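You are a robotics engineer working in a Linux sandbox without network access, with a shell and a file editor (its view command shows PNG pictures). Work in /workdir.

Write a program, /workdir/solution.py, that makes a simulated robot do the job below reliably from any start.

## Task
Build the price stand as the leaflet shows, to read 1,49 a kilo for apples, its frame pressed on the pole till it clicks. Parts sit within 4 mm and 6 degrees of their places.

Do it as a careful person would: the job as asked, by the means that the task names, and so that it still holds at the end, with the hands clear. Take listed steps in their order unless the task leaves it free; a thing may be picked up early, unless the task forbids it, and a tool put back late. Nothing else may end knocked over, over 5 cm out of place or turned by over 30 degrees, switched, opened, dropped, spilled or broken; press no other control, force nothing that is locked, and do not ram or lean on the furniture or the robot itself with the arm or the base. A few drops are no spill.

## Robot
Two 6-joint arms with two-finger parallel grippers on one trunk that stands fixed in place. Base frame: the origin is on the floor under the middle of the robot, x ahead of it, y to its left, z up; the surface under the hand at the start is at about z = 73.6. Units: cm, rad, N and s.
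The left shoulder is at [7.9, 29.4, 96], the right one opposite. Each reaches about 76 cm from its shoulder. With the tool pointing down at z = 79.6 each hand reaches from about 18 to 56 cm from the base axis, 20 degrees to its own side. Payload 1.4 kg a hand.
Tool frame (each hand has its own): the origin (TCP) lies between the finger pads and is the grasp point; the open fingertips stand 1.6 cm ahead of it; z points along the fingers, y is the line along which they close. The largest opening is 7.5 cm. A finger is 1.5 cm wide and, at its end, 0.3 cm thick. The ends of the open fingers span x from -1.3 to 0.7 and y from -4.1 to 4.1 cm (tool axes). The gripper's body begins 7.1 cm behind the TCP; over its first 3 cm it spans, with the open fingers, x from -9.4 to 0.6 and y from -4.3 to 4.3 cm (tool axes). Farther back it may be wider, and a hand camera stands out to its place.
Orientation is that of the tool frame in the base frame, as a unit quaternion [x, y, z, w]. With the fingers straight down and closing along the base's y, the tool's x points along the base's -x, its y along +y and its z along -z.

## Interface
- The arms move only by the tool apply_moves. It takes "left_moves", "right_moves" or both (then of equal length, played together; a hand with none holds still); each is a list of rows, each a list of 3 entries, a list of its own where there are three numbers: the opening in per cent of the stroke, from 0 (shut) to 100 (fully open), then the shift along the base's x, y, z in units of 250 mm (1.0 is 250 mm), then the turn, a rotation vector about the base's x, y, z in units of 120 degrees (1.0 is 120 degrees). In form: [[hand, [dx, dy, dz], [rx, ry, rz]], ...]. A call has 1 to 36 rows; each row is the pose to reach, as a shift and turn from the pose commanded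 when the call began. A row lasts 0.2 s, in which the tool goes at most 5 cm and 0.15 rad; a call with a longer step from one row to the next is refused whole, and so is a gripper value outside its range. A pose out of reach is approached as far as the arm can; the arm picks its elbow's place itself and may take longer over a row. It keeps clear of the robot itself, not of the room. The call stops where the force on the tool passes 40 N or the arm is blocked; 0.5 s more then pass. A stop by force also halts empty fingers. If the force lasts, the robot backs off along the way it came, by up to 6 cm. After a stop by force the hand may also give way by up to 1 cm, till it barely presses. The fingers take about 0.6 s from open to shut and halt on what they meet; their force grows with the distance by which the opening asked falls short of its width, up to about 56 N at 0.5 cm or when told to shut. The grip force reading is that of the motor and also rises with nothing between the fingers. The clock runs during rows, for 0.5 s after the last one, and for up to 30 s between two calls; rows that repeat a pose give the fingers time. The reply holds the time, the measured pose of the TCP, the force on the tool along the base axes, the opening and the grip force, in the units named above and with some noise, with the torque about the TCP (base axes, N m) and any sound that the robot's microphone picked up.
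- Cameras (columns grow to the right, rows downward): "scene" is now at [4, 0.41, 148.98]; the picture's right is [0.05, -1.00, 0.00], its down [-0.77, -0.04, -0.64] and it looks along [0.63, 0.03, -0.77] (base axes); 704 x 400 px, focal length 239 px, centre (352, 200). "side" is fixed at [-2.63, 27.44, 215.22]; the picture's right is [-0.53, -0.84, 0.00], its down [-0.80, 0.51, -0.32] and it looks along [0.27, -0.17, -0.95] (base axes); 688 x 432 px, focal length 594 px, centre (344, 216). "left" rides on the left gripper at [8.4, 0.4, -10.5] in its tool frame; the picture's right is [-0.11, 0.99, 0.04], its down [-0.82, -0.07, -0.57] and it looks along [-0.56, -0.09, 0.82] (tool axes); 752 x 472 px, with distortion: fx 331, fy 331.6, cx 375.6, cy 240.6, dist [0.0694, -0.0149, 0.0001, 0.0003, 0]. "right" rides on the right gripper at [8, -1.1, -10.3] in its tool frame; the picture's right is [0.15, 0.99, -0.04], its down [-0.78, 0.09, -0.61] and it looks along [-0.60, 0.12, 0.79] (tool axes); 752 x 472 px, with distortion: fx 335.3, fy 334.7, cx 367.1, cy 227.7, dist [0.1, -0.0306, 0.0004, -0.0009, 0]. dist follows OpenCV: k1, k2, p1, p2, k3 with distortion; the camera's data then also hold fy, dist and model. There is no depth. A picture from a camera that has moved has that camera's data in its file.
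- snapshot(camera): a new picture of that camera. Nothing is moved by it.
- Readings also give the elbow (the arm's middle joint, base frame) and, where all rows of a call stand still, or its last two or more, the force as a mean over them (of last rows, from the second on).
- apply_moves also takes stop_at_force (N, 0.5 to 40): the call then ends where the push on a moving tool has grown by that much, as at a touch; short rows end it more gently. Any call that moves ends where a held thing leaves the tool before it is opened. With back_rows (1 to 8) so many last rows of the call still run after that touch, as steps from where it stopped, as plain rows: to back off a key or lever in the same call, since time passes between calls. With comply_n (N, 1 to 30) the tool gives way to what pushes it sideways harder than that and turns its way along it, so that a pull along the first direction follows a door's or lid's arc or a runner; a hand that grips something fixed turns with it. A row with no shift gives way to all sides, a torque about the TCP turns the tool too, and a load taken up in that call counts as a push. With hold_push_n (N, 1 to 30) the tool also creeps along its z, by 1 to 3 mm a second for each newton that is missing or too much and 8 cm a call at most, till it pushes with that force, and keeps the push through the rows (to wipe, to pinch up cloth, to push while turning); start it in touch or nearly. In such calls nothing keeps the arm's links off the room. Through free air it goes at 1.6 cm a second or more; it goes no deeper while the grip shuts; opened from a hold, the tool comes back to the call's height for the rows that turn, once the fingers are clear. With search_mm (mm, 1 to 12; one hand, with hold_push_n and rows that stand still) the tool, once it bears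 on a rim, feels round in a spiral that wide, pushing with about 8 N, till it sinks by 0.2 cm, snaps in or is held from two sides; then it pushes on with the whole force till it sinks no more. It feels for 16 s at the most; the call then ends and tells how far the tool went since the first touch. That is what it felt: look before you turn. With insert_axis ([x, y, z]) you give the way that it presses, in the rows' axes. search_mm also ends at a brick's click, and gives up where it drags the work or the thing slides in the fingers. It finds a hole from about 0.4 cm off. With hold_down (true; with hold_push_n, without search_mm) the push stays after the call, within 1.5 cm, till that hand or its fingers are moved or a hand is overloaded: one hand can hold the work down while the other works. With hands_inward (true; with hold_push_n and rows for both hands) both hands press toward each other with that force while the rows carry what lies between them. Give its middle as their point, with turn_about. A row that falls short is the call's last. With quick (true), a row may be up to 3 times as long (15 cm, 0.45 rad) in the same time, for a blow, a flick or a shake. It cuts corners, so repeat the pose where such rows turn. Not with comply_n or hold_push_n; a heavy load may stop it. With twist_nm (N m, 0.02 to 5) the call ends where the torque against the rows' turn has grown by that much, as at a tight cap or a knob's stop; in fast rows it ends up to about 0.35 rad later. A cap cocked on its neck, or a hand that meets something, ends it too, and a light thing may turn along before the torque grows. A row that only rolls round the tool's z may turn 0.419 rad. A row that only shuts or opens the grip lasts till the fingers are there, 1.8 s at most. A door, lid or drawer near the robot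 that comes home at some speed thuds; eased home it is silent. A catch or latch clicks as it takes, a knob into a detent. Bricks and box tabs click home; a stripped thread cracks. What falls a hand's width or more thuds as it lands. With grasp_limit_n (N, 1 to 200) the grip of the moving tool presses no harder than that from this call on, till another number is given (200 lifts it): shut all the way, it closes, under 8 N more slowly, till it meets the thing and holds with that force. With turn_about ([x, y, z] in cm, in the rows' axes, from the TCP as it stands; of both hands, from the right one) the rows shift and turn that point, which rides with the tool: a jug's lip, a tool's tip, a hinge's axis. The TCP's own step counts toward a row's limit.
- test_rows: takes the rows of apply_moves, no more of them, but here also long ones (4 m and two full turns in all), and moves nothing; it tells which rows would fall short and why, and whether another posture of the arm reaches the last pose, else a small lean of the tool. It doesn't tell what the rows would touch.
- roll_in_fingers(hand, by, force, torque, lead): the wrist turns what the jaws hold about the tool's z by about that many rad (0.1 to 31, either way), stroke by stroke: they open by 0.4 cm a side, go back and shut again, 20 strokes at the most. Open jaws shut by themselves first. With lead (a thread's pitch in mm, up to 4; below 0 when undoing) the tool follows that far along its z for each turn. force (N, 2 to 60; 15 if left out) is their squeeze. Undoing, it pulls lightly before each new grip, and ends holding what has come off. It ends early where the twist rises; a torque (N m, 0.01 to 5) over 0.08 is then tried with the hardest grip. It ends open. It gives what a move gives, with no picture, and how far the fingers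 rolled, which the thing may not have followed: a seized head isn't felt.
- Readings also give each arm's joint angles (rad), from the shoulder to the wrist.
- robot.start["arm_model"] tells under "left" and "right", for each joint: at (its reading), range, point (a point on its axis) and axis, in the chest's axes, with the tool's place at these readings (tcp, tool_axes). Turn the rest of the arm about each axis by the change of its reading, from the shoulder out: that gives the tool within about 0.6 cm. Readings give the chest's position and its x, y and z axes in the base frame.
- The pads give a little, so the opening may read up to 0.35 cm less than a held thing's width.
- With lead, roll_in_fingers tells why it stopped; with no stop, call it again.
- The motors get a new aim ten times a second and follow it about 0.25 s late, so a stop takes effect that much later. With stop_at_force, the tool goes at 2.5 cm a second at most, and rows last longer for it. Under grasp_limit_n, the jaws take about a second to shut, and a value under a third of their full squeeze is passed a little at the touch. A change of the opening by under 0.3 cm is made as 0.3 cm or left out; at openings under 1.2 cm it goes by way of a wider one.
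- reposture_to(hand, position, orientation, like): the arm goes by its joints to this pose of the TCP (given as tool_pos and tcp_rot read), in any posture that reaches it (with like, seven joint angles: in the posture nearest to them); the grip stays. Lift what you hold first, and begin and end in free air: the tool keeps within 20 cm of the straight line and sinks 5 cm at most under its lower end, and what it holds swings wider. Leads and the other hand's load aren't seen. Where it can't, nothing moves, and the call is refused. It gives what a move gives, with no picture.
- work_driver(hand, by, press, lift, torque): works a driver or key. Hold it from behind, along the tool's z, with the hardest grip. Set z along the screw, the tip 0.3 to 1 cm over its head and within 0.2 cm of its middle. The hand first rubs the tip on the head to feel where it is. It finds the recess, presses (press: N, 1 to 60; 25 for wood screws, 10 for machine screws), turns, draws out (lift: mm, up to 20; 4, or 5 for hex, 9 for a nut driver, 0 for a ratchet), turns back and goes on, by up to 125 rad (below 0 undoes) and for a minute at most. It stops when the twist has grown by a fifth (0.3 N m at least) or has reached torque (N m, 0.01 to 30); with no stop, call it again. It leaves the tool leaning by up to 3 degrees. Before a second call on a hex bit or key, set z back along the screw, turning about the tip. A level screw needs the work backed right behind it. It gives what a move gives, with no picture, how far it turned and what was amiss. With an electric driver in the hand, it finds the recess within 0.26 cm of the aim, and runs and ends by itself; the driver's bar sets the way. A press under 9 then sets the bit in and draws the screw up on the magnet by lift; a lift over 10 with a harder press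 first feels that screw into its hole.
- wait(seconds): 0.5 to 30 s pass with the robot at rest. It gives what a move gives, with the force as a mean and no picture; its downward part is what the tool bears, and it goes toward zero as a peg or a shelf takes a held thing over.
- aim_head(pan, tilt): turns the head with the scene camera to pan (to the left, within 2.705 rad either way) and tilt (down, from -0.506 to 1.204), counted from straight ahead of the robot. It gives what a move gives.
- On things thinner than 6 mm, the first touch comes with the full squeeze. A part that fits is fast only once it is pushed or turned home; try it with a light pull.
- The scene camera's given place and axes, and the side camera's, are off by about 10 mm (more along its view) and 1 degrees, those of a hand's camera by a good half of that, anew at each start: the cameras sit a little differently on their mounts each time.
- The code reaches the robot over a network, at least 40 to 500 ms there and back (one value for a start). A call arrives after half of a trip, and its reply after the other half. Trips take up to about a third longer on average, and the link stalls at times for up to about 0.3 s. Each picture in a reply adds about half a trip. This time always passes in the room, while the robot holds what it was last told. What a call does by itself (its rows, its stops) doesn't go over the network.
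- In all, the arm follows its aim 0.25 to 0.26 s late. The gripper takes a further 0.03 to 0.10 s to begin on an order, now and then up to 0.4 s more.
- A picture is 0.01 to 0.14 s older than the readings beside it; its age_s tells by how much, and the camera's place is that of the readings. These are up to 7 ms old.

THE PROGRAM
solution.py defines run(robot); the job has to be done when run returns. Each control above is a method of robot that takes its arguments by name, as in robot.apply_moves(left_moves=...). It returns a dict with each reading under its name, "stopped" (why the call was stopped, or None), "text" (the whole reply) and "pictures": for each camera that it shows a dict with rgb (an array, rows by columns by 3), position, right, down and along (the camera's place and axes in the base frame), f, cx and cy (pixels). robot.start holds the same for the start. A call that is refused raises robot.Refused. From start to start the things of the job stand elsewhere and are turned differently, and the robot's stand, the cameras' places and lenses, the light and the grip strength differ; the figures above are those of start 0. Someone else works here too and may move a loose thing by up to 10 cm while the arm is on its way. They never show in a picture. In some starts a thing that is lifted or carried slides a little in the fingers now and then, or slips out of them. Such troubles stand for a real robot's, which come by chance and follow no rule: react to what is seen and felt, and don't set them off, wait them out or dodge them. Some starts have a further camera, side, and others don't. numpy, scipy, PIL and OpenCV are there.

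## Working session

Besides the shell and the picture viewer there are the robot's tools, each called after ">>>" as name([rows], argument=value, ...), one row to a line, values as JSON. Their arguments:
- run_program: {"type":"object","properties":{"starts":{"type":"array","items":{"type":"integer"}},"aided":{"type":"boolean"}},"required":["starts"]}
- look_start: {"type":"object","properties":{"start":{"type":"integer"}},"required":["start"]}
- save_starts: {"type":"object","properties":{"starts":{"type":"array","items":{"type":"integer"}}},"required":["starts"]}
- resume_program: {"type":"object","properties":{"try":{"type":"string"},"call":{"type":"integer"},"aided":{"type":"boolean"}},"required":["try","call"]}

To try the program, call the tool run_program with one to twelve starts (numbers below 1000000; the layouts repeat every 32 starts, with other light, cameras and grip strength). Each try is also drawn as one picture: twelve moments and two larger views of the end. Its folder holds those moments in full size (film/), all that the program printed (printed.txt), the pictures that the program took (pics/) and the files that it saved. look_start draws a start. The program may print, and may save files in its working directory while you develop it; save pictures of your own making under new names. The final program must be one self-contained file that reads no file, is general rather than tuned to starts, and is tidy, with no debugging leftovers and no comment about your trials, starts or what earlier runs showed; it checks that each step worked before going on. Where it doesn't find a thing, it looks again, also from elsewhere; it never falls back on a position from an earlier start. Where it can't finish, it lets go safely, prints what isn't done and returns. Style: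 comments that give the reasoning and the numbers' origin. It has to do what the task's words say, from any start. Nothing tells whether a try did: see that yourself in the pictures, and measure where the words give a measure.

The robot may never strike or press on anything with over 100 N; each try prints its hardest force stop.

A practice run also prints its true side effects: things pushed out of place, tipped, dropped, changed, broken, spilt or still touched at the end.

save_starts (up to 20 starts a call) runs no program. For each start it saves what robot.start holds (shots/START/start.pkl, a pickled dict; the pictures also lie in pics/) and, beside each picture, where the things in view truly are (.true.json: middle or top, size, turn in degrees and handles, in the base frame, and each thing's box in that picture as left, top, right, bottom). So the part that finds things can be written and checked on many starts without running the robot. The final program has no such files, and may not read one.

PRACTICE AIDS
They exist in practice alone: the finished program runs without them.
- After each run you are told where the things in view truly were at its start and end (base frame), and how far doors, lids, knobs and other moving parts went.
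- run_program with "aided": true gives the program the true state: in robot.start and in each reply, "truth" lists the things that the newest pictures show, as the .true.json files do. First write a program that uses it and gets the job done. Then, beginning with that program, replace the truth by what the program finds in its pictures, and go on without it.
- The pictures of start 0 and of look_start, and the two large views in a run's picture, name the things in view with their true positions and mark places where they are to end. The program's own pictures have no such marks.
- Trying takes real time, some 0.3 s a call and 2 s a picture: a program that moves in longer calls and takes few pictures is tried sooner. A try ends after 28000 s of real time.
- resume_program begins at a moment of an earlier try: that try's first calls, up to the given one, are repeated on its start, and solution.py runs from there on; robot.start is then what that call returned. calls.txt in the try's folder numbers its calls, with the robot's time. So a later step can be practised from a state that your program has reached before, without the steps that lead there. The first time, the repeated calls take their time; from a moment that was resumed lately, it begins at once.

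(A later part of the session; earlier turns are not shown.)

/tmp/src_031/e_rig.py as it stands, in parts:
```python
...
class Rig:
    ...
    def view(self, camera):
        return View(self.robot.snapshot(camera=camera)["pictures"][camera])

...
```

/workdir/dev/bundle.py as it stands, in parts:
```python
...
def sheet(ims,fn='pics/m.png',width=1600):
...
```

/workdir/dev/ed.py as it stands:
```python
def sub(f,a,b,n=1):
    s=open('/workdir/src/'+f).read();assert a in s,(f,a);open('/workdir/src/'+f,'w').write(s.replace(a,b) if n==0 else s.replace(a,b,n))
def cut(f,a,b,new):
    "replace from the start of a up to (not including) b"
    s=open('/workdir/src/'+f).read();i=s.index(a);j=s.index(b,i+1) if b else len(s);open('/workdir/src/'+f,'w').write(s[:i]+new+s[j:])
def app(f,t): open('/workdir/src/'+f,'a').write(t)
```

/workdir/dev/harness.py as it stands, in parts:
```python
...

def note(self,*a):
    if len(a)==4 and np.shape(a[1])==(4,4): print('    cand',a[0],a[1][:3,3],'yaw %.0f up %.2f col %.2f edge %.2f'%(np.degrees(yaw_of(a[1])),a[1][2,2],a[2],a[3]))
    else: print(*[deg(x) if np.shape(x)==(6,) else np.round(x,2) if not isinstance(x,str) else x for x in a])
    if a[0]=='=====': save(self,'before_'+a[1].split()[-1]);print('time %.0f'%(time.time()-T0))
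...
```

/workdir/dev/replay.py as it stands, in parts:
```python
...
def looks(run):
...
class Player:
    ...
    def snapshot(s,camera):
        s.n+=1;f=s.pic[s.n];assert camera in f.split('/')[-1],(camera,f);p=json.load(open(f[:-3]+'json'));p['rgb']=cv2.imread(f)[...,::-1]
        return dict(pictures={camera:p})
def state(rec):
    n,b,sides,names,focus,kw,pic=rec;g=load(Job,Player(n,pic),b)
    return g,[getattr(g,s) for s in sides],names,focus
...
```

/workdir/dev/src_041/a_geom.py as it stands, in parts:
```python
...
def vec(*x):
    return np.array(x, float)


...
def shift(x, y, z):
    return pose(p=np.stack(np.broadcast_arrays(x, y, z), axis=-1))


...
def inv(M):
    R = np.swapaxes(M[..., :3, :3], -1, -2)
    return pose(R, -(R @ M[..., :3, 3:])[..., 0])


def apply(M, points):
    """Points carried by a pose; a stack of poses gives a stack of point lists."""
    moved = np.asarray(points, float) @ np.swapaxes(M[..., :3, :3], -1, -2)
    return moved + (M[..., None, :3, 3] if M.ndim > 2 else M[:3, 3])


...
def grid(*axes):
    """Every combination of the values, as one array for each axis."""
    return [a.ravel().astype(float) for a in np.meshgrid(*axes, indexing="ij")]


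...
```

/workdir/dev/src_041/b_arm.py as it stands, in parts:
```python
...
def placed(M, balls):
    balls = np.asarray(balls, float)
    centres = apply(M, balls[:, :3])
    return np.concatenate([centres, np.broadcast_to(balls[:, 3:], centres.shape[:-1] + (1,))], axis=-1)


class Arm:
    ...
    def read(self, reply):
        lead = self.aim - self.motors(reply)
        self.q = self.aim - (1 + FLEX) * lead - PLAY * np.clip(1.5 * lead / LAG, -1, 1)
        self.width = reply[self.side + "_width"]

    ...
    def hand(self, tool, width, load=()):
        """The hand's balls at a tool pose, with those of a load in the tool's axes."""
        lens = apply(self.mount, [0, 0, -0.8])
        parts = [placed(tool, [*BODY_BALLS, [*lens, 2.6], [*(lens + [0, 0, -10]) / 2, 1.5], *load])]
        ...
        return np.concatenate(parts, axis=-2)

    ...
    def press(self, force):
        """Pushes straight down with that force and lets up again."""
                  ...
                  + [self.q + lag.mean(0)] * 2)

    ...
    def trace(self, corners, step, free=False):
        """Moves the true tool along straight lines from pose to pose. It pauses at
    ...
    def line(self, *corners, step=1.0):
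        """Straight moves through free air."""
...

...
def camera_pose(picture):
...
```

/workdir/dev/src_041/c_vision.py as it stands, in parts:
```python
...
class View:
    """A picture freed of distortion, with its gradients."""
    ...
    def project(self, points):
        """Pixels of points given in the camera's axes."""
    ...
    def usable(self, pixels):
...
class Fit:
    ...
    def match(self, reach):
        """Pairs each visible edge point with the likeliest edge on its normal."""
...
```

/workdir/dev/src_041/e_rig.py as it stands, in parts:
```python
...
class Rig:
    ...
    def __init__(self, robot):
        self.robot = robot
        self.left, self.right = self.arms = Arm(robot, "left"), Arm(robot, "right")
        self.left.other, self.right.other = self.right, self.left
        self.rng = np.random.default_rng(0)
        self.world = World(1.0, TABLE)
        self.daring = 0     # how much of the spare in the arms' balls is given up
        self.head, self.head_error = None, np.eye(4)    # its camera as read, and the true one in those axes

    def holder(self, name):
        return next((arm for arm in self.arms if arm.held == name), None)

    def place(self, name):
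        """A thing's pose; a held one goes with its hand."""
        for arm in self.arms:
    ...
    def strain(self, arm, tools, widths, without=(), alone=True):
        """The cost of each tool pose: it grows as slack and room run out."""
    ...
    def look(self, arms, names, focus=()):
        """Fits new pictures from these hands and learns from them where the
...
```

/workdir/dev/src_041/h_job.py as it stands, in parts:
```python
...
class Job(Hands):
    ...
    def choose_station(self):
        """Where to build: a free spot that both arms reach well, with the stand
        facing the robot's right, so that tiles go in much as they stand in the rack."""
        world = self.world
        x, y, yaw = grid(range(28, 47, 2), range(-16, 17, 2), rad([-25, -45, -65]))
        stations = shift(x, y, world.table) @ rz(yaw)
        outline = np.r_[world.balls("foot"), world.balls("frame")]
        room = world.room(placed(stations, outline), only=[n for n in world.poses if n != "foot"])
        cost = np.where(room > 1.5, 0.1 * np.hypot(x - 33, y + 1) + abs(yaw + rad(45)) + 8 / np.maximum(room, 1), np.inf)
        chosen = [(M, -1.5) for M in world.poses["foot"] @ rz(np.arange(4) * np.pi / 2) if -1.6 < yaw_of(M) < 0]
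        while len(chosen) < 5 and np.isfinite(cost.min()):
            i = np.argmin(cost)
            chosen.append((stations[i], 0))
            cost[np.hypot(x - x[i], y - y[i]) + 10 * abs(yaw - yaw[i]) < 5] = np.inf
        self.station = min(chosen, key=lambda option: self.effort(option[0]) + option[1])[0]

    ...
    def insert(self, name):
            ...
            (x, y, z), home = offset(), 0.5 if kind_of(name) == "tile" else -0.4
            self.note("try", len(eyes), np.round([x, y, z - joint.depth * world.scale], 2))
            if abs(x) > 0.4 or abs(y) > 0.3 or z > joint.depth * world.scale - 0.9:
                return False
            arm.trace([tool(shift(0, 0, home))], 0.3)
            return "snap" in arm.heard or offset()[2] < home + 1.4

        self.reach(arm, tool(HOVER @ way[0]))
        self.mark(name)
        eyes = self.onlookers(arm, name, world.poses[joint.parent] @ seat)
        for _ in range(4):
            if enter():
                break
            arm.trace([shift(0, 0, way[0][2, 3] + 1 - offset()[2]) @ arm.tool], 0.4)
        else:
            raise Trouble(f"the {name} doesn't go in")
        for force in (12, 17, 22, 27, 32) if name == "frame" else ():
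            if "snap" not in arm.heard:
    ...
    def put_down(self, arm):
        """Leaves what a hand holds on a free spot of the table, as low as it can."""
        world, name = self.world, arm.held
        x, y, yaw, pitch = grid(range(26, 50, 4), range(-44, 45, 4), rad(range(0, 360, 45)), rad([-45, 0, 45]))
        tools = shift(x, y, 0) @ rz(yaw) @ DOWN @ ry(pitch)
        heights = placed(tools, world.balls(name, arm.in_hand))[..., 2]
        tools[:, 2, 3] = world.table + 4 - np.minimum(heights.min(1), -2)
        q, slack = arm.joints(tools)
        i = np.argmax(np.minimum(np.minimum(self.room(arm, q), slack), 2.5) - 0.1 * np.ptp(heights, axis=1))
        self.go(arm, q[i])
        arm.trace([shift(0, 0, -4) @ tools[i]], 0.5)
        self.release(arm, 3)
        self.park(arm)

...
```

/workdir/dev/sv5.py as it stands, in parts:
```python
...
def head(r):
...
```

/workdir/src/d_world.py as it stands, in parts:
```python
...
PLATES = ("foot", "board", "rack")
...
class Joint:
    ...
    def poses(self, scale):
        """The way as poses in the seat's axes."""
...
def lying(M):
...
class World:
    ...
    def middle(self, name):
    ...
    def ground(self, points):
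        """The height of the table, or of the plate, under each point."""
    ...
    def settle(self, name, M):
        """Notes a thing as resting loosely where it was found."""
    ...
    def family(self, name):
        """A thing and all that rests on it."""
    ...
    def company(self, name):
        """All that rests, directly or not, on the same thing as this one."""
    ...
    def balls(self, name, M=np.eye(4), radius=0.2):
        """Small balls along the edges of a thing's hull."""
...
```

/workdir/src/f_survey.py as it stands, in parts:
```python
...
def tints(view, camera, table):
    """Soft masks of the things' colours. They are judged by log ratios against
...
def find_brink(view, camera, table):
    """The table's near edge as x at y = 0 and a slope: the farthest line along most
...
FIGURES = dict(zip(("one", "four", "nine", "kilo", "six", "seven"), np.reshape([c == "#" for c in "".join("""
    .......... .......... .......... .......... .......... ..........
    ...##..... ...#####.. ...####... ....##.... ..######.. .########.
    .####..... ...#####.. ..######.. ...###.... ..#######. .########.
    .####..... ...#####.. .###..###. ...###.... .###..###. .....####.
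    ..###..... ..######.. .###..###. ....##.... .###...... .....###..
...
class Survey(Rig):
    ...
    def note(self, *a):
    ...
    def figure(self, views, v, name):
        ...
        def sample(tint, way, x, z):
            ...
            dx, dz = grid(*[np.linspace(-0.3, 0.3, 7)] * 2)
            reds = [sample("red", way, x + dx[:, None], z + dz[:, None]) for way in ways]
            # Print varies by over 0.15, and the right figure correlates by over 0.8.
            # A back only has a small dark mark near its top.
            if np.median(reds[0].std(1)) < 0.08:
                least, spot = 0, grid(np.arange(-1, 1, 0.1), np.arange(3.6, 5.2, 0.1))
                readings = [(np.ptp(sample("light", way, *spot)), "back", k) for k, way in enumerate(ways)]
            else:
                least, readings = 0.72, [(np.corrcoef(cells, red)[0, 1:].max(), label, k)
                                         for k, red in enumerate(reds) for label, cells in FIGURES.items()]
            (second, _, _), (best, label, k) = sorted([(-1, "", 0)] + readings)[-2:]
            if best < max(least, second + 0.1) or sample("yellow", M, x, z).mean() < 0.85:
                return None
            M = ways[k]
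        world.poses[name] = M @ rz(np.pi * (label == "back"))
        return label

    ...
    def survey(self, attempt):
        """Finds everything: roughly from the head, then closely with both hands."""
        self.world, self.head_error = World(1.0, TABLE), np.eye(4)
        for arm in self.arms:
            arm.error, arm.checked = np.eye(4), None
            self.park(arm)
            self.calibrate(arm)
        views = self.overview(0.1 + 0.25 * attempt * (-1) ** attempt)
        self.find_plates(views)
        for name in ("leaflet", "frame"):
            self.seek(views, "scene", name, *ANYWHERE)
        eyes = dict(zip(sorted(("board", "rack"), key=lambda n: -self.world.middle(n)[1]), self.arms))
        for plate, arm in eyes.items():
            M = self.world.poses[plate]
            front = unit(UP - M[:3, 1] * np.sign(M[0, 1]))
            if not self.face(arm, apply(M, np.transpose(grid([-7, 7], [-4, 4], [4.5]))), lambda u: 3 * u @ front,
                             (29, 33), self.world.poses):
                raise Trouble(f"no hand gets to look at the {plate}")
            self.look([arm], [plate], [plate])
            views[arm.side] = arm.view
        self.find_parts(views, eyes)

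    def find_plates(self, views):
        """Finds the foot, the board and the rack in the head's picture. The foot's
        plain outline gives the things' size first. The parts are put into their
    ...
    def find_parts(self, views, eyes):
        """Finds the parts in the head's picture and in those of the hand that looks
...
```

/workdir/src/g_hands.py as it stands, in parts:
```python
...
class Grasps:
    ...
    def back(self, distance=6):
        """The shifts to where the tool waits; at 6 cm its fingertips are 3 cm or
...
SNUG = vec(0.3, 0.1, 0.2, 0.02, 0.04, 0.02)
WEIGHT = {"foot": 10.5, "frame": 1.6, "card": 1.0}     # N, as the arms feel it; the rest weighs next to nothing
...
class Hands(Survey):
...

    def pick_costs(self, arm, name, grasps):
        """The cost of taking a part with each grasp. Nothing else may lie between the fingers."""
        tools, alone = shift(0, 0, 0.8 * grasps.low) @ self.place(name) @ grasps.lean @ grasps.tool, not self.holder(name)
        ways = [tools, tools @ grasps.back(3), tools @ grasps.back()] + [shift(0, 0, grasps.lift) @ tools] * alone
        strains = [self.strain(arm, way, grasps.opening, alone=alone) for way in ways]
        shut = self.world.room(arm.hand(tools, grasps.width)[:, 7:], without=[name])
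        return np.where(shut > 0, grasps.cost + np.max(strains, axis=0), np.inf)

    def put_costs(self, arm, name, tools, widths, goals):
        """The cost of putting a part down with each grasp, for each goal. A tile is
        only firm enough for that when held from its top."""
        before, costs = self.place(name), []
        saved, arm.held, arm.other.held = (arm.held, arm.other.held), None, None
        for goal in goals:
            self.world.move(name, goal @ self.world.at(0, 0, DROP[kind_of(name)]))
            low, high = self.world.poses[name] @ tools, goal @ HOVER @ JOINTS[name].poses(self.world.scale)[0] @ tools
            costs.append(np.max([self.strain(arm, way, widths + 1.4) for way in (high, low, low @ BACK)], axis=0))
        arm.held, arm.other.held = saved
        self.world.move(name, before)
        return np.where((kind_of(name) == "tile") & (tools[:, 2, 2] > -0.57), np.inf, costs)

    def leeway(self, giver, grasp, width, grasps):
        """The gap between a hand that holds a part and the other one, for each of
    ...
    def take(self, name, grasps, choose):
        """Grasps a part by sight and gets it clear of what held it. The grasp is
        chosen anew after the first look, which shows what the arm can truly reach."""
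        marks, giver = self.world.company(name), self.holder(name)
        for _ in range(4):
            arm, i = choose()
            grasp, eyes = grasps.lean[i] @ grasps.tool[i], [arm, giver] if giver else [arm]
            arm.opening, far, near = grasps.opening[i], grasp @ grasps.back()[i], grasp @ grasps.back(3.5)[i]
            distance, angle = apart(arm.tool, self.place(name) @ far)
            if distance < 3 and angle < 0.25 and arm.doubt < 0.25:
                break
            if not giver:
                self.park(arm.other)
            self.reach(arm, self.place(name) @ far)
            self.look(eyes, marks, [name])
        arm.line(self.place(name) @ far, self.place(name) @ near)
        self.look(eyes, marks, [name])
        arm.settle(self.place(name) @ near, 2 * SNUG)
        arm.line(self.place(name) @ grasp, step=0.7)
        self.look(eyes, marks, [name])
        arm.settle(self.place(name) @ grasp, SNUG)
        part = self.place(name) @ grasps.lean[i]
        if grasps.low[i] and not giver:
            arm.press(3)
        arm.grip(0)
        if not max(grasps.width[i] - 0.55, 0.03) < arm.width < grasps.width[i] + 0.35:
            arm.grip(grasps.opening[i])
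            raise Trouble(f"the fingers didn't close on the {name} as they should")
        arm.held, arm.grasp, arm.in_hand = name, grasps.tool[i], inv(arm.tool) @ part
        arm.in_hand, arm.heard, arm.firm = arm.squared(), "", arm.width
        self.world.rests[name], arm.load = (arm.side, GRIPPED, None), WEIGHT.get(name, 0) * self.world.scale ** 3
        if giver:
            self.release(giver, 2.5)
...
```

```bash
cd /workdir && cp -r src dev/src_042 && cat > /tmp/e1.py <<'EOF'
exec(open('/workdir/dev/ed.py').read())
# 1 brink
sub('e_rig.py','''        self.head, self.head_error = None, np.eye(4)    # its camera as read, and the true one in those axes
''','''        self.head, self.head_error = None, np.eye(4)    # its camera as read, and the true one in those axes
        self.brink = vec(30, 0)     # the table's near edge; a cautious guess till it is seen

    def inland(self, points):
        """How far a set of points stays on the table, from its near edge."""
        return (points[..., 0] - self.brink[0] - self.brink[1] * points[..., 1]).min(-1)
''')
sub('f_survey.py','''        self.find_parts(views, eyes)

''','''        self.find_parts(views, eyes)
        self.brink = find_brink(views["scene"], self.head @ self.head_error, self.world.table)

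''')
sub('h_job.py','''        outline = np.r_[world.balls("foot"), world.balls("frame")]
        room = world.room(placed(stations, outline), only=[n for n in world.poses if n != "foot"])
''','''        outline = placed(stations, np.r_[world.balls("foot"), world.balls("frame")])
        room = world.room(outline, only=[n for n in world.poses if n != "foot"]) * (self.inland(outline) > 1)
''')
sub('h_job.py','''        heights = placed(tools, world.balls(name, arm.in_hand))[..., 2]
''','''        tools = tools[self.inland(placed(tools, world.balls(name, arm.in_hand))) > 10]      # it may topple and roll
        heights = placed(tools, world.balls(name, arm.in_hand))[..., 2]
''')
sub('h_job.py','range(26, 50, 4), range(-44','range(30, 56, 4), range(-44')
sub('h_job.py','''        self.mark(name)
''','''        self.note("mark", name)
''')
# 2 lying six
sub('f_survey.py','''                least, readings = 0.72, [(np.corrcoef(cells, red)[0, 1:].max(), label, k)
                                         for k, red in enumerate(reds) for label, cells in FIGURES.items()]
''','''                # Lying, a six and a nine look alike; but only the nine can have been dropped.
                least, readings = 0.72, [(np.corrcoef(cells, red)[0, 1:].max(), label, k) for k, red in enumerate(reds)
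                                         for label, cells in FIGURES.items() if label != "six" or not lying(M)]
''')
# 4, 5
cut('g_hands.py','    def pick_costs','    def put_costs','''    def pick_costs(self, arm, name, grasps):
        """The cost of taking a part with each grasp. Open or shut, the fingers may
        meet nothing else, save that the tips of a low grasp touch the ground."""
        tools, giver = self.place(name) @ grasps.lean @ grasps.tool, self.holder(name)
        ways = [tools, tools @ grasps.back(3), tools @ grasps.back()] + [shift(0, 0, grasps.lift) @ tools] * (not giver)
        strains = [self.strain(arm, shift(0, 0, 0.8 * grasps.low) @ way, grasps.opening, alone=not giver) for way in ways]
        fingers = np.hstack([arm.hand(tools, width)[:, 7:] for width in (grasps.opening, grasps.width)])
        fingers[..., 2] = np.maximum(fingers[..., 2].T, fingers[..., 2].min(1) + 0.8 * grasps.low).T
        free = self.world.room(fingers, without=[name]) > 0
        if giver:
            free &= self.leeway(giver, inv(giver.in_hand), giver.width, grasps) > 0.2
        return np.where(free, grasps.cost + np.max(strains, axis=0), np.inf)

''')
sub('g_hands.py','''        arm.line(self.place(name) @ grasp, step=0.7)
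        self.look(eyes, marks, [name])
        arm.settle(self.place(name) @ grasp, SNUG)
        part = self.place(name) @ grasps.lean[i]
        if grasps.low[i] and not giver:
            arm.press(3)
''','''        low = grasps.low[i] and not giver       # then the hand is aimed from 1 cm over the ground
        arm.line(shift(0, 0, low) @ self.place(name) @ grasp, step=0.7)
        self.look(eyes, marks, [name])
        arm.settle(shift(0, 0, low) @ self.place(name) @ grasp, SNUG)
        part = self.place(name) @ grasps.lean[i]
        if low:
            arm.trace([self.place(name) @ grasp], 0.3)
            arm.press(3)
''')
# 6
sub('g_hands.py','''        marks, giver = self.world.company(name), self.holder(name)
''','''        marks, giver = self.world.company(name), self.holder(name)
        if marks == [name] and not giver and name not in WEIGHT:    # too small to show alone where the camera is
            marks += [n for plate in PLATES for n in self.world.family(plate)]
''')
EOF
python3 /tmp/e1.py && sed -i 's/^Job.mark=.*$//; s/^def note(self,\*a):$/def note(self,*a):\n    if a[0]=="mark": return save(self,a[1].split()[-1])/' dev/harness.py && dev/build.sh dev/harness.py dev/quiet.py; cat dev/feas4.py dev/feas3.py dev/lib.py dev/x_fall.py dev/x_drop.py dev/rp.py dev/replay.py dev/sum.sh dev/tr.sh dev/lg.sh
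```

```text
2263 solution.py
# best option for each part in each layout
exec(open('dev/feas3.py').read().split("if __name__")[0])
for s in map(int,sys.argv[1:]):
    try: g=job(s)
    except Exception as e: print(s,'skip',repr(e));continue
    w=g.world;t=time.time();g.choose_station();w.poses["foot"]=g.station;out=f"{s:2d} {g.station[:2,3]} {np.degrees(yaw_of(g.station)):.0f} {time.time()-t:.0f}s"
    for name,joint in list(JOINTS.items())[1:]:
        goals=w.poses[joint.parent]@g.seats(name)
        if name in w.poses:
            for g.daring in (0,.5,1):
                o=g.options(name,Grasps(w,kind_of(name)),goals)
                if o: break
            out+=f' {name[-4:]}:'+(f'{o[0][0]:.0f}{o[0][1].side[0]}{"H" if o[0][3] is not None else ""}{"!" if g.daring else ""}' if o else 'NONE')
        w.poses[name],w.rests[name]=goals[0],(joint.parent,SEATED,None)
    print(out,flush=True)
exec(open('dev/lib.py').read())
def job(s):
    g=Job(Fake(start(s)));T=truth(s);w=g.world=truth_world(T,SC[s])
    if 'leaflet' in T: t=T['leaflet'];w.poses['leaflet']=shift(*t['centre'][:2],w.table)@rz(rad(t['yaw']))@shift(0,-4.6,0)@rx(rad(-19))
    for n in list(w.poses): w.settle(n,w.poses[n])
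    for b in g.arms: b.q=PARKED[b.side].copy()
    return g
if __name__=='__main__':
  for s,n in((11,'frame'),(12,'frame'),(16,'frame'),(24,'frame'),(19,'pole')):
    g=job(s);w=g.world;w.poses['foot']=shift(33,-3,w.table)@rz(-.8)
    if n=='frame': w.poses['pole']=w.poses['foot']@w.at(0,0,.8)
    G=Grasps(w,n);a=g.left;tools=w.poses[n]@G.lean@G.tool;S=[];R=[]
    for way in (tools,tools@BACK,shift(0,0,3)@tools):
        q,sl=a.joints(way);S.append(sl);R.append(g.room(a,q,G.opening,alone=True))
    S,R=np.array(S),np.array(R);m=np.minimum(S.min(0),3*R.min(0))
    for i in np.argsort(-m)[:4]: print(s,n,G.tool[i][:3,3],'z',tools[i][:3,2],'x',tools[i][:3,0],'slack',S[:,i],'room',R[:,i])
import glob,json,pickle,sys,time,os
for _f in sorted(glob.glob('/workdir/src/*.py')): exec(compile(open(_f).read(),_f,'exec'))
np.set_printoptions(precision=2,suppress=True,linewidth=180)
SC={int(k):v for k,v in json.load(open('/workdir/dev/scales.json')).items()}
exec(open('/workdir/dev/bundle.py').read())
def truth(s):
    T={}
    for f in sorted(glob.glob(f'/workdir/shots/{s}/pics/*.true.json')):
        for t in json.load(open(f))['things']: T[t['name']]=t
    return T
def start(s): return pickle.load(open(f'/workdir/shots/{s}/start.pkl','rb'))
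class Fake:
    def __init__(s,st): s.start=st
exec(open('/workdir/dev/truthworld.py').read())
def data(s): return pickle.load(open(sorted(glob.glob(f'/workdir/runs/*_start{s}/data.pkl'))[-1],'rb'))
# development only: lets parts go on their way and fetches them again, without building
def run(robot):
    g=Job(Proxy(robot));rng=np.random.default_rng(int(abs(robot.start['left_tool_pos'][0])*100))
    for k in range(3):
        try: g.step('survey',k);break
        except Trouble as e: print('Trouble with the survey:',e)
    g.choose_station();w=g.world;real=w.poses['foot']
    def goals(name):
        if name=='pole': return g.station@g.seats(name)
        return g.station@w.at(0,0,7.8)@g.seats(name)
    tile=['tile one','tile four','tile nine','tile kilo'][rng.integers(4)]
    for name,n in ((tile,3),('pole',2)):
        g.note('=====',name);home=w.poses[name];g.daring=0
        try:
            arm=g.fetch(name,goals(name))
            for k in range(n):
                g.note('=====',name+str(k))
                M=shift(0,0,LIFT[kind_of(name)]+1)@home;d=rng.uniform(3,12)
                M=shift(*d*unit(unit(goals(name)[0][:3,3]-M[:3,3])+rng.normal(0,.3,3)*[1,1,0]))@M
                c=M@rz(rng.uniform(-3.1,3.1,200))@rx(rng.normal(0,.3,200))@ry(rng.normal(0,.3,200))@inv(arm.in_hand);q,sl=arm.joints(c)
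                g.go(arm,q[np.argmax(np.minimum(np.minimum(sl,g.room(arm,q)),1.5))])
                arm.grip(arm.width+2);arm.grip(0);print('Trouble with the DROP:',name)
                for attempt in range(1,5):
                    try:
                        g.daring=.5*min(attempt,2);g.recover(name);arm=g.fetch(name,goals(name));break
                    except Trouble as e: print('Trouble with the x:',e)
                else: raise Trouble('GAVE UP')
                if name!='pole':
                    M=g.place(name)
                    for side in (-1,1):
                        if g.face(arm.other,apply(M,[[0,0,0],[0,0,4]]),lambda u:3*side*u@M[:3,1],(18,23),[name]):
                            g.look([arm,arm.other],[name],[name]);break
                    g.park(arm.other)
            g.put_down(arm);w.poses.pop(name);w.rests.pop(name)
        except Trouble as e:
            print('Trouble with the x:',e);g.withdraw()
            for a in g.arms:
                if a.held: g.put_down(a)
    save(g,'end');print('time %.0f'%(time.time()-T0),'calls',g.robot.n)
# development only: the hand lets go of a part on its way, to exercise the recovery
_travel=Arm.travel;DROPPED=set()
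def travel(self,corners):
    k=int(abs(self.robot.start['left_tool_pos'][0])*100+abs(self.robot.start['right_tool_pos'][1])*100+.5)
    targets=[['pole','tile nine'],['tile one'],['pole','tile kilo'],['tile four']][k%4]
    if self.held in targets and self.held not in DROPPED:
        DROPPED.add(self.held);d=corners[0]-self.q;L=apart(forward(self.side,self.q),forward(self.side,corners[0]))[0]
        _travel(self,[self.q+d*min(1,(3+k%7)/max(L,.1))]);self.grip(3);self.grip(0);print('Trouble with the DROP:',self.held)
        raise Trouble('dropped on purpose')
    _travel(self,corners)
Arm.travel=travel
exec(open('dev/replay.py').read());ims=[]
for a in sys.argv[1:]:
    r,n=a.split(':');rec=looks('*'+r)[int(n)];t=time.time();g=again(rec);f=g.last
    print(a,g.shares,'%.0fs'%(time.time()-t),' '.join(f'{n.split()[-1]}:'+'/'.join(f'{f.quality(n,v)[0]:.2f}' for v in f.views) for n in rec[3]),*([(inv(f.poses[rec[4][1]])@f.poses[rec[4][0]])[:3,3]] if len(rec[4])==2 else []))
    for v in f.views: im=draw(f,v,2,True);s=min(380/im.shape[0],600/im.shape[1]);ims.append(cv2.resize(im,None,fx=s,fy=s,interpolation=cv2.INTER_AREA))
sheet(ims,width=1800)
# offline replay of recorded looks
import glob,json,pickle,sys,time,os
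for _f in sorted(glob.glob('/workdir/src/*.py')): exec(compile(open(_f).read(),_f,'exec'))
exec(open('/workdir/dev/harness.py').read());Rig.look=_look
def looks(run):
    d=glob.glob(f'/workdir/runs/{run}*')[0];out={};fh=open(d+'/looks.pkl','rb')
    files=sorted((f for f in glob.glob(d+'/pics/*.png') if not f.split('/')[-1].startswith('000_')),key=lambda f:int(f.split('/')[-1].split('_')[0]))
    calls=[int(l.split()[0]) for l in open(d+'/calls.txt') if 'snapshot' in l];pic=dict(zip(calls[::-1],files[::-1]))
    while True:
        try: r=pickle.load(fh)
        except EOFError: break
        out[r[0]+len(r[2])]=(*r,pic)
    return out
class Player:
    Refused=Exception;start={}
    def __init__(s,n,pic): s.n=n;s.pic=pic
    def snapshot(s,camera):
        s.n+=1;f=s.pic[s.n];assert camera in f.split('/')[-1],(camera,f);p=json.load(open(f[:-3]+'json'));p['rgb']=cv2.imread(f)[...,::-1]
        return dict(pictures={camera:p})
def state(rec):
    n,b,sides,names,focus,kw,pic=rec;g=load(Job,Player(n,pic),b)
    return g,[getattr(g,s) for s in sides],names,focus
def again(rec):
    g,arms,names,focus=state(rec)
    try: g.look(arms,names,focus,**rec[5])
    except Trouble as e: print('TROUBLE',e)
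    return g
#!/bin/bash
cd /workdir; date
for d in runs/$1*; do echo -n "${d#runs/}: "; grep -E "^(=====|height|try|station|Trouble|\w+Error|Not done)|NOTE|calls" $d/log.txt | sed -E 's/^try 2 \[.* -[12]\.[0-9]* *\]$//; s/^height -?0(\.[01][0-9]*)?$//; s/^try 12$//; s/.*NOTE \[.heard: snap.\]//; s/apply_moves: NOTE//; s/===== (tile )?(..).*/|\2/; s/Trouble with the [a-z ]*:/!/; s/ +/ /g' | grep -v '^$' | grep -v "\['stops so far: [0-9]*'\]" | cut -c1-130 | tr '\n' ' '; echo; done
#!/bin/bash
# tr.sh run : each trouble with the last call number before it
for d in /workdir/runs/$1*; do echo "${d##*/}"; awk '{if(match($0,/(look|mv|seek| )\[[0-9]+\]/)){s=substr($0,RSTART,RLENGTH);gsub(/[^0-9]/,"",s);n=s+0} if($0~/^Trouble/){sub(/Trouble with the /,""); print "  ",n,substr($0,1,70)}}' $d/log.txt; done
#!/bin/bash
# lg.sh run from to : compact log between calls
awk -v a=$2 -v b=$3 '{if(match($0,/(look|mv|seek| )\[[0-9]+\]/)){s=substr($0,RSTART,RLENGTH);gsub(/[^0-9]/,"",s);n=s+0} if(n>=a&&n<=b)print}' /workdir/runs/$1*/log.txt | grep -v "^time\|checkpoint" | sed -E 's/ q \[[^]]*\]//; s/([0-9]\.[0-9])[0-9]([] ])/\1\2/g; s/ +/ /g; s/\[ /[/g; s/ \]/]/g; s/ doubt\[[^]]*\] [0-9.]+s//' | cut -c1-${4:-230}
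```

```bash
cd /workdir && cat > /tmp/e1.py <<'EOF'
exec(open('/workdir/dev/ed.py').read())
sub('f_survey.py','''                # Lying, a six and a nine look alike; but only the nine can have been dropped.
''','''                # A nine that has fallen is not to be taken for the six.
''')
sub('f_survey.py','''if label != "six" or not lying(M)]''','''if (label, name) != ("six", "tile nine") or not lying(M)]''')
EOF
python3 /tmp/e1.py; for d in runs/042* runs/041*; do echo ${d#runs/} $(grep -E "seek\[[0-9]+\] (tile [a-z]+|pole) |DROP|GAVE" $d/log.txt | awk '/DROP/{printf " D";next} /GAVE/{printf " GAVEUP";next} {n=$1; gsub(/[^0-9]/,"",n); if(n>30){ if($2=="tile"){v=$4;r=$5;k="t"}else{v=$3;r=$4;k="p"}; printf " %s%s%s%s",k,n,substr(v,1,1),(r=="True"?"+":"-")}}'); done; cat dev/raw.py
```

```text
042_start217 D t32r+ t34r+ t36r+ t38r+ D t84s+ t86r+ t88r+ t90r+ t92r+ t94r+ t97s+ t99r+ GAVEUP D D GAVEUP
042_start218 D D t78s+ t80r+ D D D
042_start219 D t32r+ D t80s+ t82r+ D D D p301s+ p303l+
042_start220 D t32r+ D t90s+ t92r+ D D GAVEUP
042_start221 D t31r+ t36s+ t38r+ D t84s+ t86r+ t88r+ t90r+ t92r+ t94r+ t97s+ t99r+ D D D
042_start222 D t31s+ t33r+ t35r+ t44s+ t46r+ t48r+ t50r+ t68s+ t70r+ t87s+ t89r+ GAVEUP D D GAVEUP
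041_start203 D p49s+ p51l+ p54s+ p56l+ p61s+ p63l+ p68s+ p70l+
041_start217 D p45s+ p47l+ D
041_start218 D p36s+ p38l+ p44s+ p46l+ D
041_start219 D p51s+ p53l+ p56s+ p58l+ p61s+ p63l+ p66s+ p68l+
041_start220 D
041_start221 D
041_start222 D
041_start223 D
# raw.py height run/start:call ... : raw pictures at looks, with the state
exec(open('/workdir/dev/replay.py').read())
h=int(sys.argv[1]);ims=[]
for a in sys.argv[2:]:
    run,n=a.split(':');r,s=run.split('/');L=looks(f'{r}_start{s}');rec=L[int(n)];g,arms,names,focus=state(rec)
    for k,arm in enumerate(arms):
        im=cv2.imread(rec[-1][rec[0]+k+1])[...,::-1];im=cv2.resize(im,None,fx=h/472,fy=h/472,interpolation=cv2.INTER_AREA).copy()
        cv2.putText(im,f'{s}:{n}{arm.side[0]}',(2,14),0,.5,(255,0,255),2);ims.append(im)
        if focus: M=inv(g.place(focus[0]))@arm.tool;print(a,arm.side,'held',arm.held,'w %.2f'%arm.width,'tool in part',M[:3,3],'z',M[:3,2],'y',M[:3,1],'part mid',g.world.middle(focus[0])-[0,0,g.world.table],'scale %.3f'%g.world.scale,'mount',deg(twist(inv(arm.given_mount)@arm.mount)))
sheet(ims,'/workdir/pics/m.png',1800)
```

```bash
cd /workdir && cat > /tmp/h1.py <<'EOF'
exec(open('/workdir/dev/replay.py').read())
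ims=[];cases=[]
for d in sorted(glob.glob('/workdir/runs/04[012]*')):
    run=d.split('/')[-1];L=None
    for l in open(d+'/log.txt'):
        m=re.match(r' seek\[(\d+)\] (tile [a-z]+|pole) scene (\w+)',l)
        if m:
            L=L or looks(run);n=int(m[1]);k=max(k for k in L if k<n);rec=L[k];g=state(rec)[0]
            g.robot=Player(n-1,rec[-1]);p=g.robot.snapshot('scene')['pictures']['scene'];g.head=camera_pose(p);v=View(p)
            cases.append((run,n,m[2]))
            if m[2]=='pole': continue
            cam=g.head@g.head_error;c=v.project(apply(inv(cam),(g.world.middle('rack')+g.world.middle('foot'))/2)).astype(int)
            t=tints(v,cam,g.world.table);sl=np.s_[c[1]-55:c[1]+55,c[0]-90:c[0]+110]
            im=cv2.resize(v.rgb[sl],None,fx=2.2,fy=2.2,interpolation=cv2.INTER_CUBIC).copy()
            cs=cv2.findContours((cv2.resize(t['yellow'][sl],None,fx=2.2,fy=2.2)>.5).astype(np.uint8),cv2.RETR_LIST,cv2.CHAIN_APPROX_NONE)[0];cv2.drawContours(im,cs,-1,(0,0,255),1)
            cv2.putText(im,f'{run[1:3]}/{run[9:]}:{n}',(2,14),0,.5,(255,0,255),2);ims.append(im)
sheet(ims,'/workdir/pics/m.png',1800);print(cases)
EOF
python3 /tmp/h1.py
```

```text
[('040_start183', 119, 'tile one'), ('040_start183', 130, 'tile one'), ('040_start183', 141, 'tile one'), ('040_start183', 152, 'tile one'), ('040_start183', 195, 'tile four'), ('040_start183', 200, 'tile four'), ('040_start183', 211, 'tile four'), ('040_start183', 222, 'tile four'), ('041_start203', 49, 'pole'), ('041_start203', 54, 'pole'), ('041_start203', 61, 'pole'), ('041_start203', 68, 'pole'), ('041_start217', 45, 'pole'), ('041_start217', 208, 'tile nine'), ('041_start217', 215, 'tile nine'), ('041_start217', 220, 'tile nine'), ('041_start217', 225, 'tile nine'), ('041_start218', 36, 'pole'), ('041_start218',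 44, 'pole'), ('041_start218', 217, 'tile nine'), ('041_start219', 51, 'pole'), ('041_start219', 56, 'pole'), ('041_start219', 61, 'pole'), ('041_start219', 66, 'pole'), ('041_start220', 133, 'tile one'), ('041_start220', 148, 'tile one'), ('041_start220', 161, 'tile one'), ('041_start220', 176, 'tile one'), ('041_start221', 137, 'tile one'), ('041_start221', 146, 'tile one'), ('041_start221', 155, 'tile one'), ('041_start221', 164, 'tile one'), ('041_start222', 145, 'tile one'), ('041_start223', 151, 'tile one'), ('042_start217', 28, 'tile nine'), ('042_start217', 84, 'tile nine'), ('042_start217', 97, 'tile nine'), ('042_start217', 110, 'tile nine'), ('042_start217', 123, 'tile nine'), ('042_start217', 152, 'pole'), ('042_start217', 159, 'pole'), ('042_start217', 166, 'pole'), ('042_start217', 193, 'pole'), ('042_start217', 200, 'pole'), ('042_start217', 207, 'pole'), ('042_start217', 212, 'pole'), ('042_start218', 27, 'tile kilo'), ('042_start218', 78, 'tile kilo'), ('042_start218', 128, 'tile kilo'), ('042_start218', 198, 'pole'), ('042_start218', 216, 'pole'), ('042_start218', 244, 'pole'), ('042_start219', 28, 'tile one'), ('042_start219', 80, 'tile one'), ('042_start219', 128, 'tile one'), ('042_start219', 154, 'tile one'), ('042_start219', 180, 'tile one'), ('042_start219', 202, 'tile one'), ('042_start219', 274, 'pole'), ('042_start219', 301, 'pole'), ('042_start220', 28, 'tile one'), ('042_start220', 90, 'tile one'), ('042_start220', 154, 'tile one'), ('042_start220', 228, 'pole'), ('042_start220', 235, 'pole'), ('042_start220', 244, 'pole'), ('042_start220', 266, 'pole'), ('042_start221', 27, 'tile kilo'), ('042_start221', 36, 'tile kilo'), ('042_start221', 84, 'tile kilo'), ('042_start221', 97, 'tile kilo'), ('042_start221', 111, 'tile kilo'), ('042_start221',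 172, 'tile kilo'), ('042_start221', 247, 'pole'), ('042_start221', 295, 'pole'), ('042_start222', 31, 'tile one'), ('042_start222', 44, 'tile one'), ('042_start222', 68, 'tile one'), ('042_start222', 87, 'tile one'), ('042_start222', 129, 'pole'), ('042_start222', 153, 'pole')]
```

View /workdir/pics/m.png

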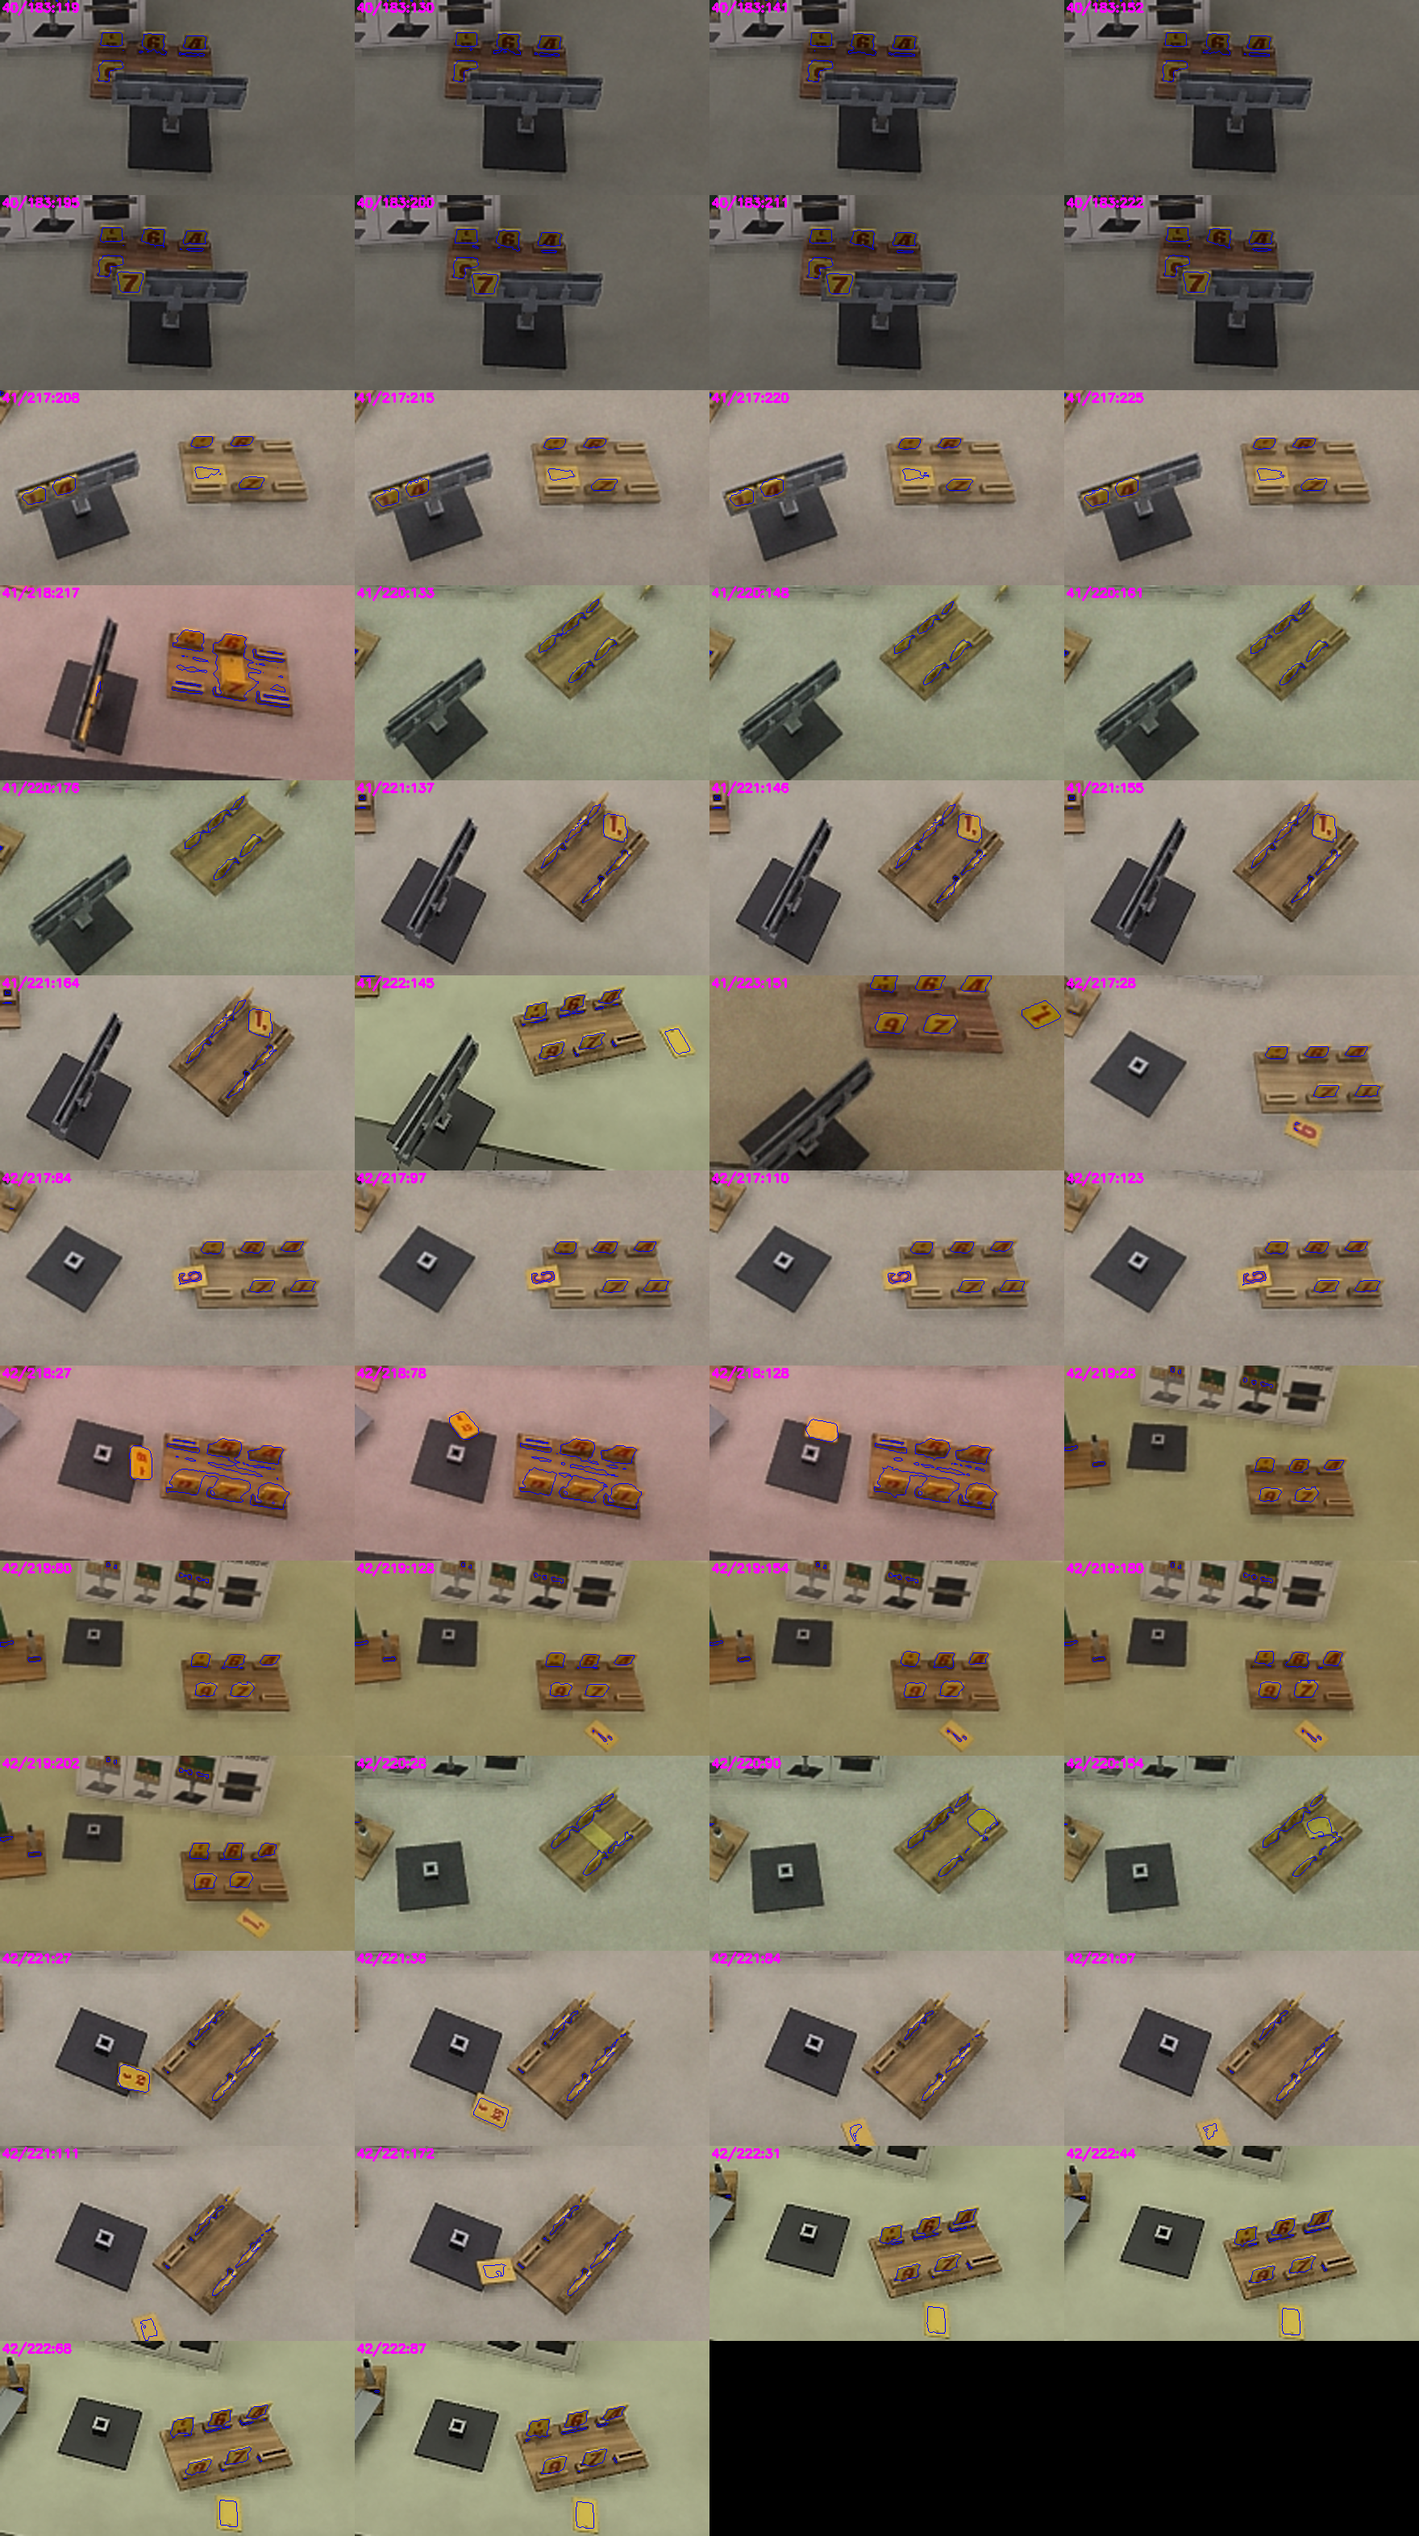

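```bash
cd /workdir && cat > /tmp/h2.py <<'EOF'
exec(open('/workdir/dev/replay.py').read())
# (run, call, pixel in the 1441-wide sheet cell)
C=[('041_start217',208,(210,85)),('041_start218',217,(236,88)),('041_start221',137,(262,54)),('041_start222',145,(326,66)),('041_start223',151,(345,38)),('042_start217',28,(231,156)),('042_start218',128,(114,65)),('042_start219',128,(258,179)),('042_start220',28,(246,82)),('042_start220',90,(276,67)),('042_start221',111,(150,186)),('042_start222',31,(229,177))]
for run,n,px in C:
    L=looks(run);k=max(k for k in L if k<n);rec=L[k];g=state(rec)[0]
    g.robot=Player(n-1,rec[-1]);p=g.robot.snapshot('scene')['pictures']['scene'];g.head=camera_pose(p);view=v=View(p)
    camera=cam=g.head@g.head_error;c=v.project(apply(inv(cam),(g.world.middle('rack')+g.world.middle('foot'))/2)).astype(int)
    x,y=grid(range(22,60,2),range(-44,45,2));local=apply(inv(camera),np.c_[x,y,np.full(len(x),g.world.table)]);pixels=view.project(local[local[:,2]>1])
    colours=np.array(sorted(view.sample(view.rgb,pixels[None,view.usable(pixels)])[0].astype(float),key=sum));top=np.median(colours[int(.6*len(colours)):],axis=0)
    Lg=np.log((cv2.GaussianBlur(view.rgb,(0,0),.8)+4.)/(top+4))
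    q=(c+[-90,-55]+np.array(px)*1760/1441/2.2).round().astype(int)
    def f(l): r,g_,b=l;return 'r %.2f g %.2f b %.2f r-b %.2f'%(r,g_,b,r-b)
    w=v.project(apply(inv(cam)@g.world.poses['rack'],np.transpose(grid(range(-9,10),[-1,0,1,2],[1])))).round().astype(int)
    print(run[9:],top,'tile',f(Lg[q[1],q[0]]),'| wood',f(np.median(Lg[w[:,1],w[:,0]],axis=0)))
EOF
python3 /tmp/h2.py
```

```text
217 [167. 155. 142.] tile r 0.15 g 0.03 b -0.56 r-b 0.72 | wood r -0.08 g -0.19 b -0.45 r-b 0.37
218 [183. 149. 143.] tile r 0.12 g -0.09 b -1.33 r-b 1.45 | wood r -0.16 g -0.36 b -0.90 r-b 0.74
221 [169. 160. 147.] tile r 0.13 g -0.04 b -0.71 r-b 0.85 | wood r -0.21 g -0.38 b -0.70 r-b 0.49
222 [168. 171. 137.] tile r 0.21 g 0.07 b -0.60 r-b 0.82 | wood r -0.12 g -0.34 b -0.59 r-b 0.47
223 [143. 127. 100.] tile r 0.03 g -0.19 b -1.94 r-b 1.97 | wood r -0.20 g -0.46 b -0.62 r-b 0.42
217 [166. 155. 142.] tile r 0.15 g -0.04 b -0.49 r-b 0.64 | wood r -0.11 g -0.22 b -0.47 r-b 0.36
218 [183.  149.5 143. ] tile r 0.27 g 0.07 b -0.91 r-b 1.18 | wood r -0.21 g -0.42 b -0.91 r-b 0.70
219 [148. 139.  98.] tile r 0.04 g -0.31 b -0.77 r-b 0.81 | wood r -0.20 g -0.49 b -0.67 r-b 0.47
220 [156. 160. 136.] tile r 0.02 g -0.02 b -0.65 r-b 0.67 | wood r -0.16 g -0.31 b -0.67 r-b 0.51
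220 [156. 160. 136.] tile r 0.00 g -0.07 b -1.11 r-b 1.11 | wood r -0.16 g -0.30 b -0.69 r-b 0.53
221 [169. 160. 148.] tile r 0.16 g 0.02 b -0.55 r-b 0.71 | wood r -0.22 g -0.40 b -0.68 r-b 0.46
222 [166. 169. 136.] tile r 0.21 g 0.07 b -0.56 r-b 0.77 | wood r -0.09 g -0.32 b -0.57 r-b 0.48
```

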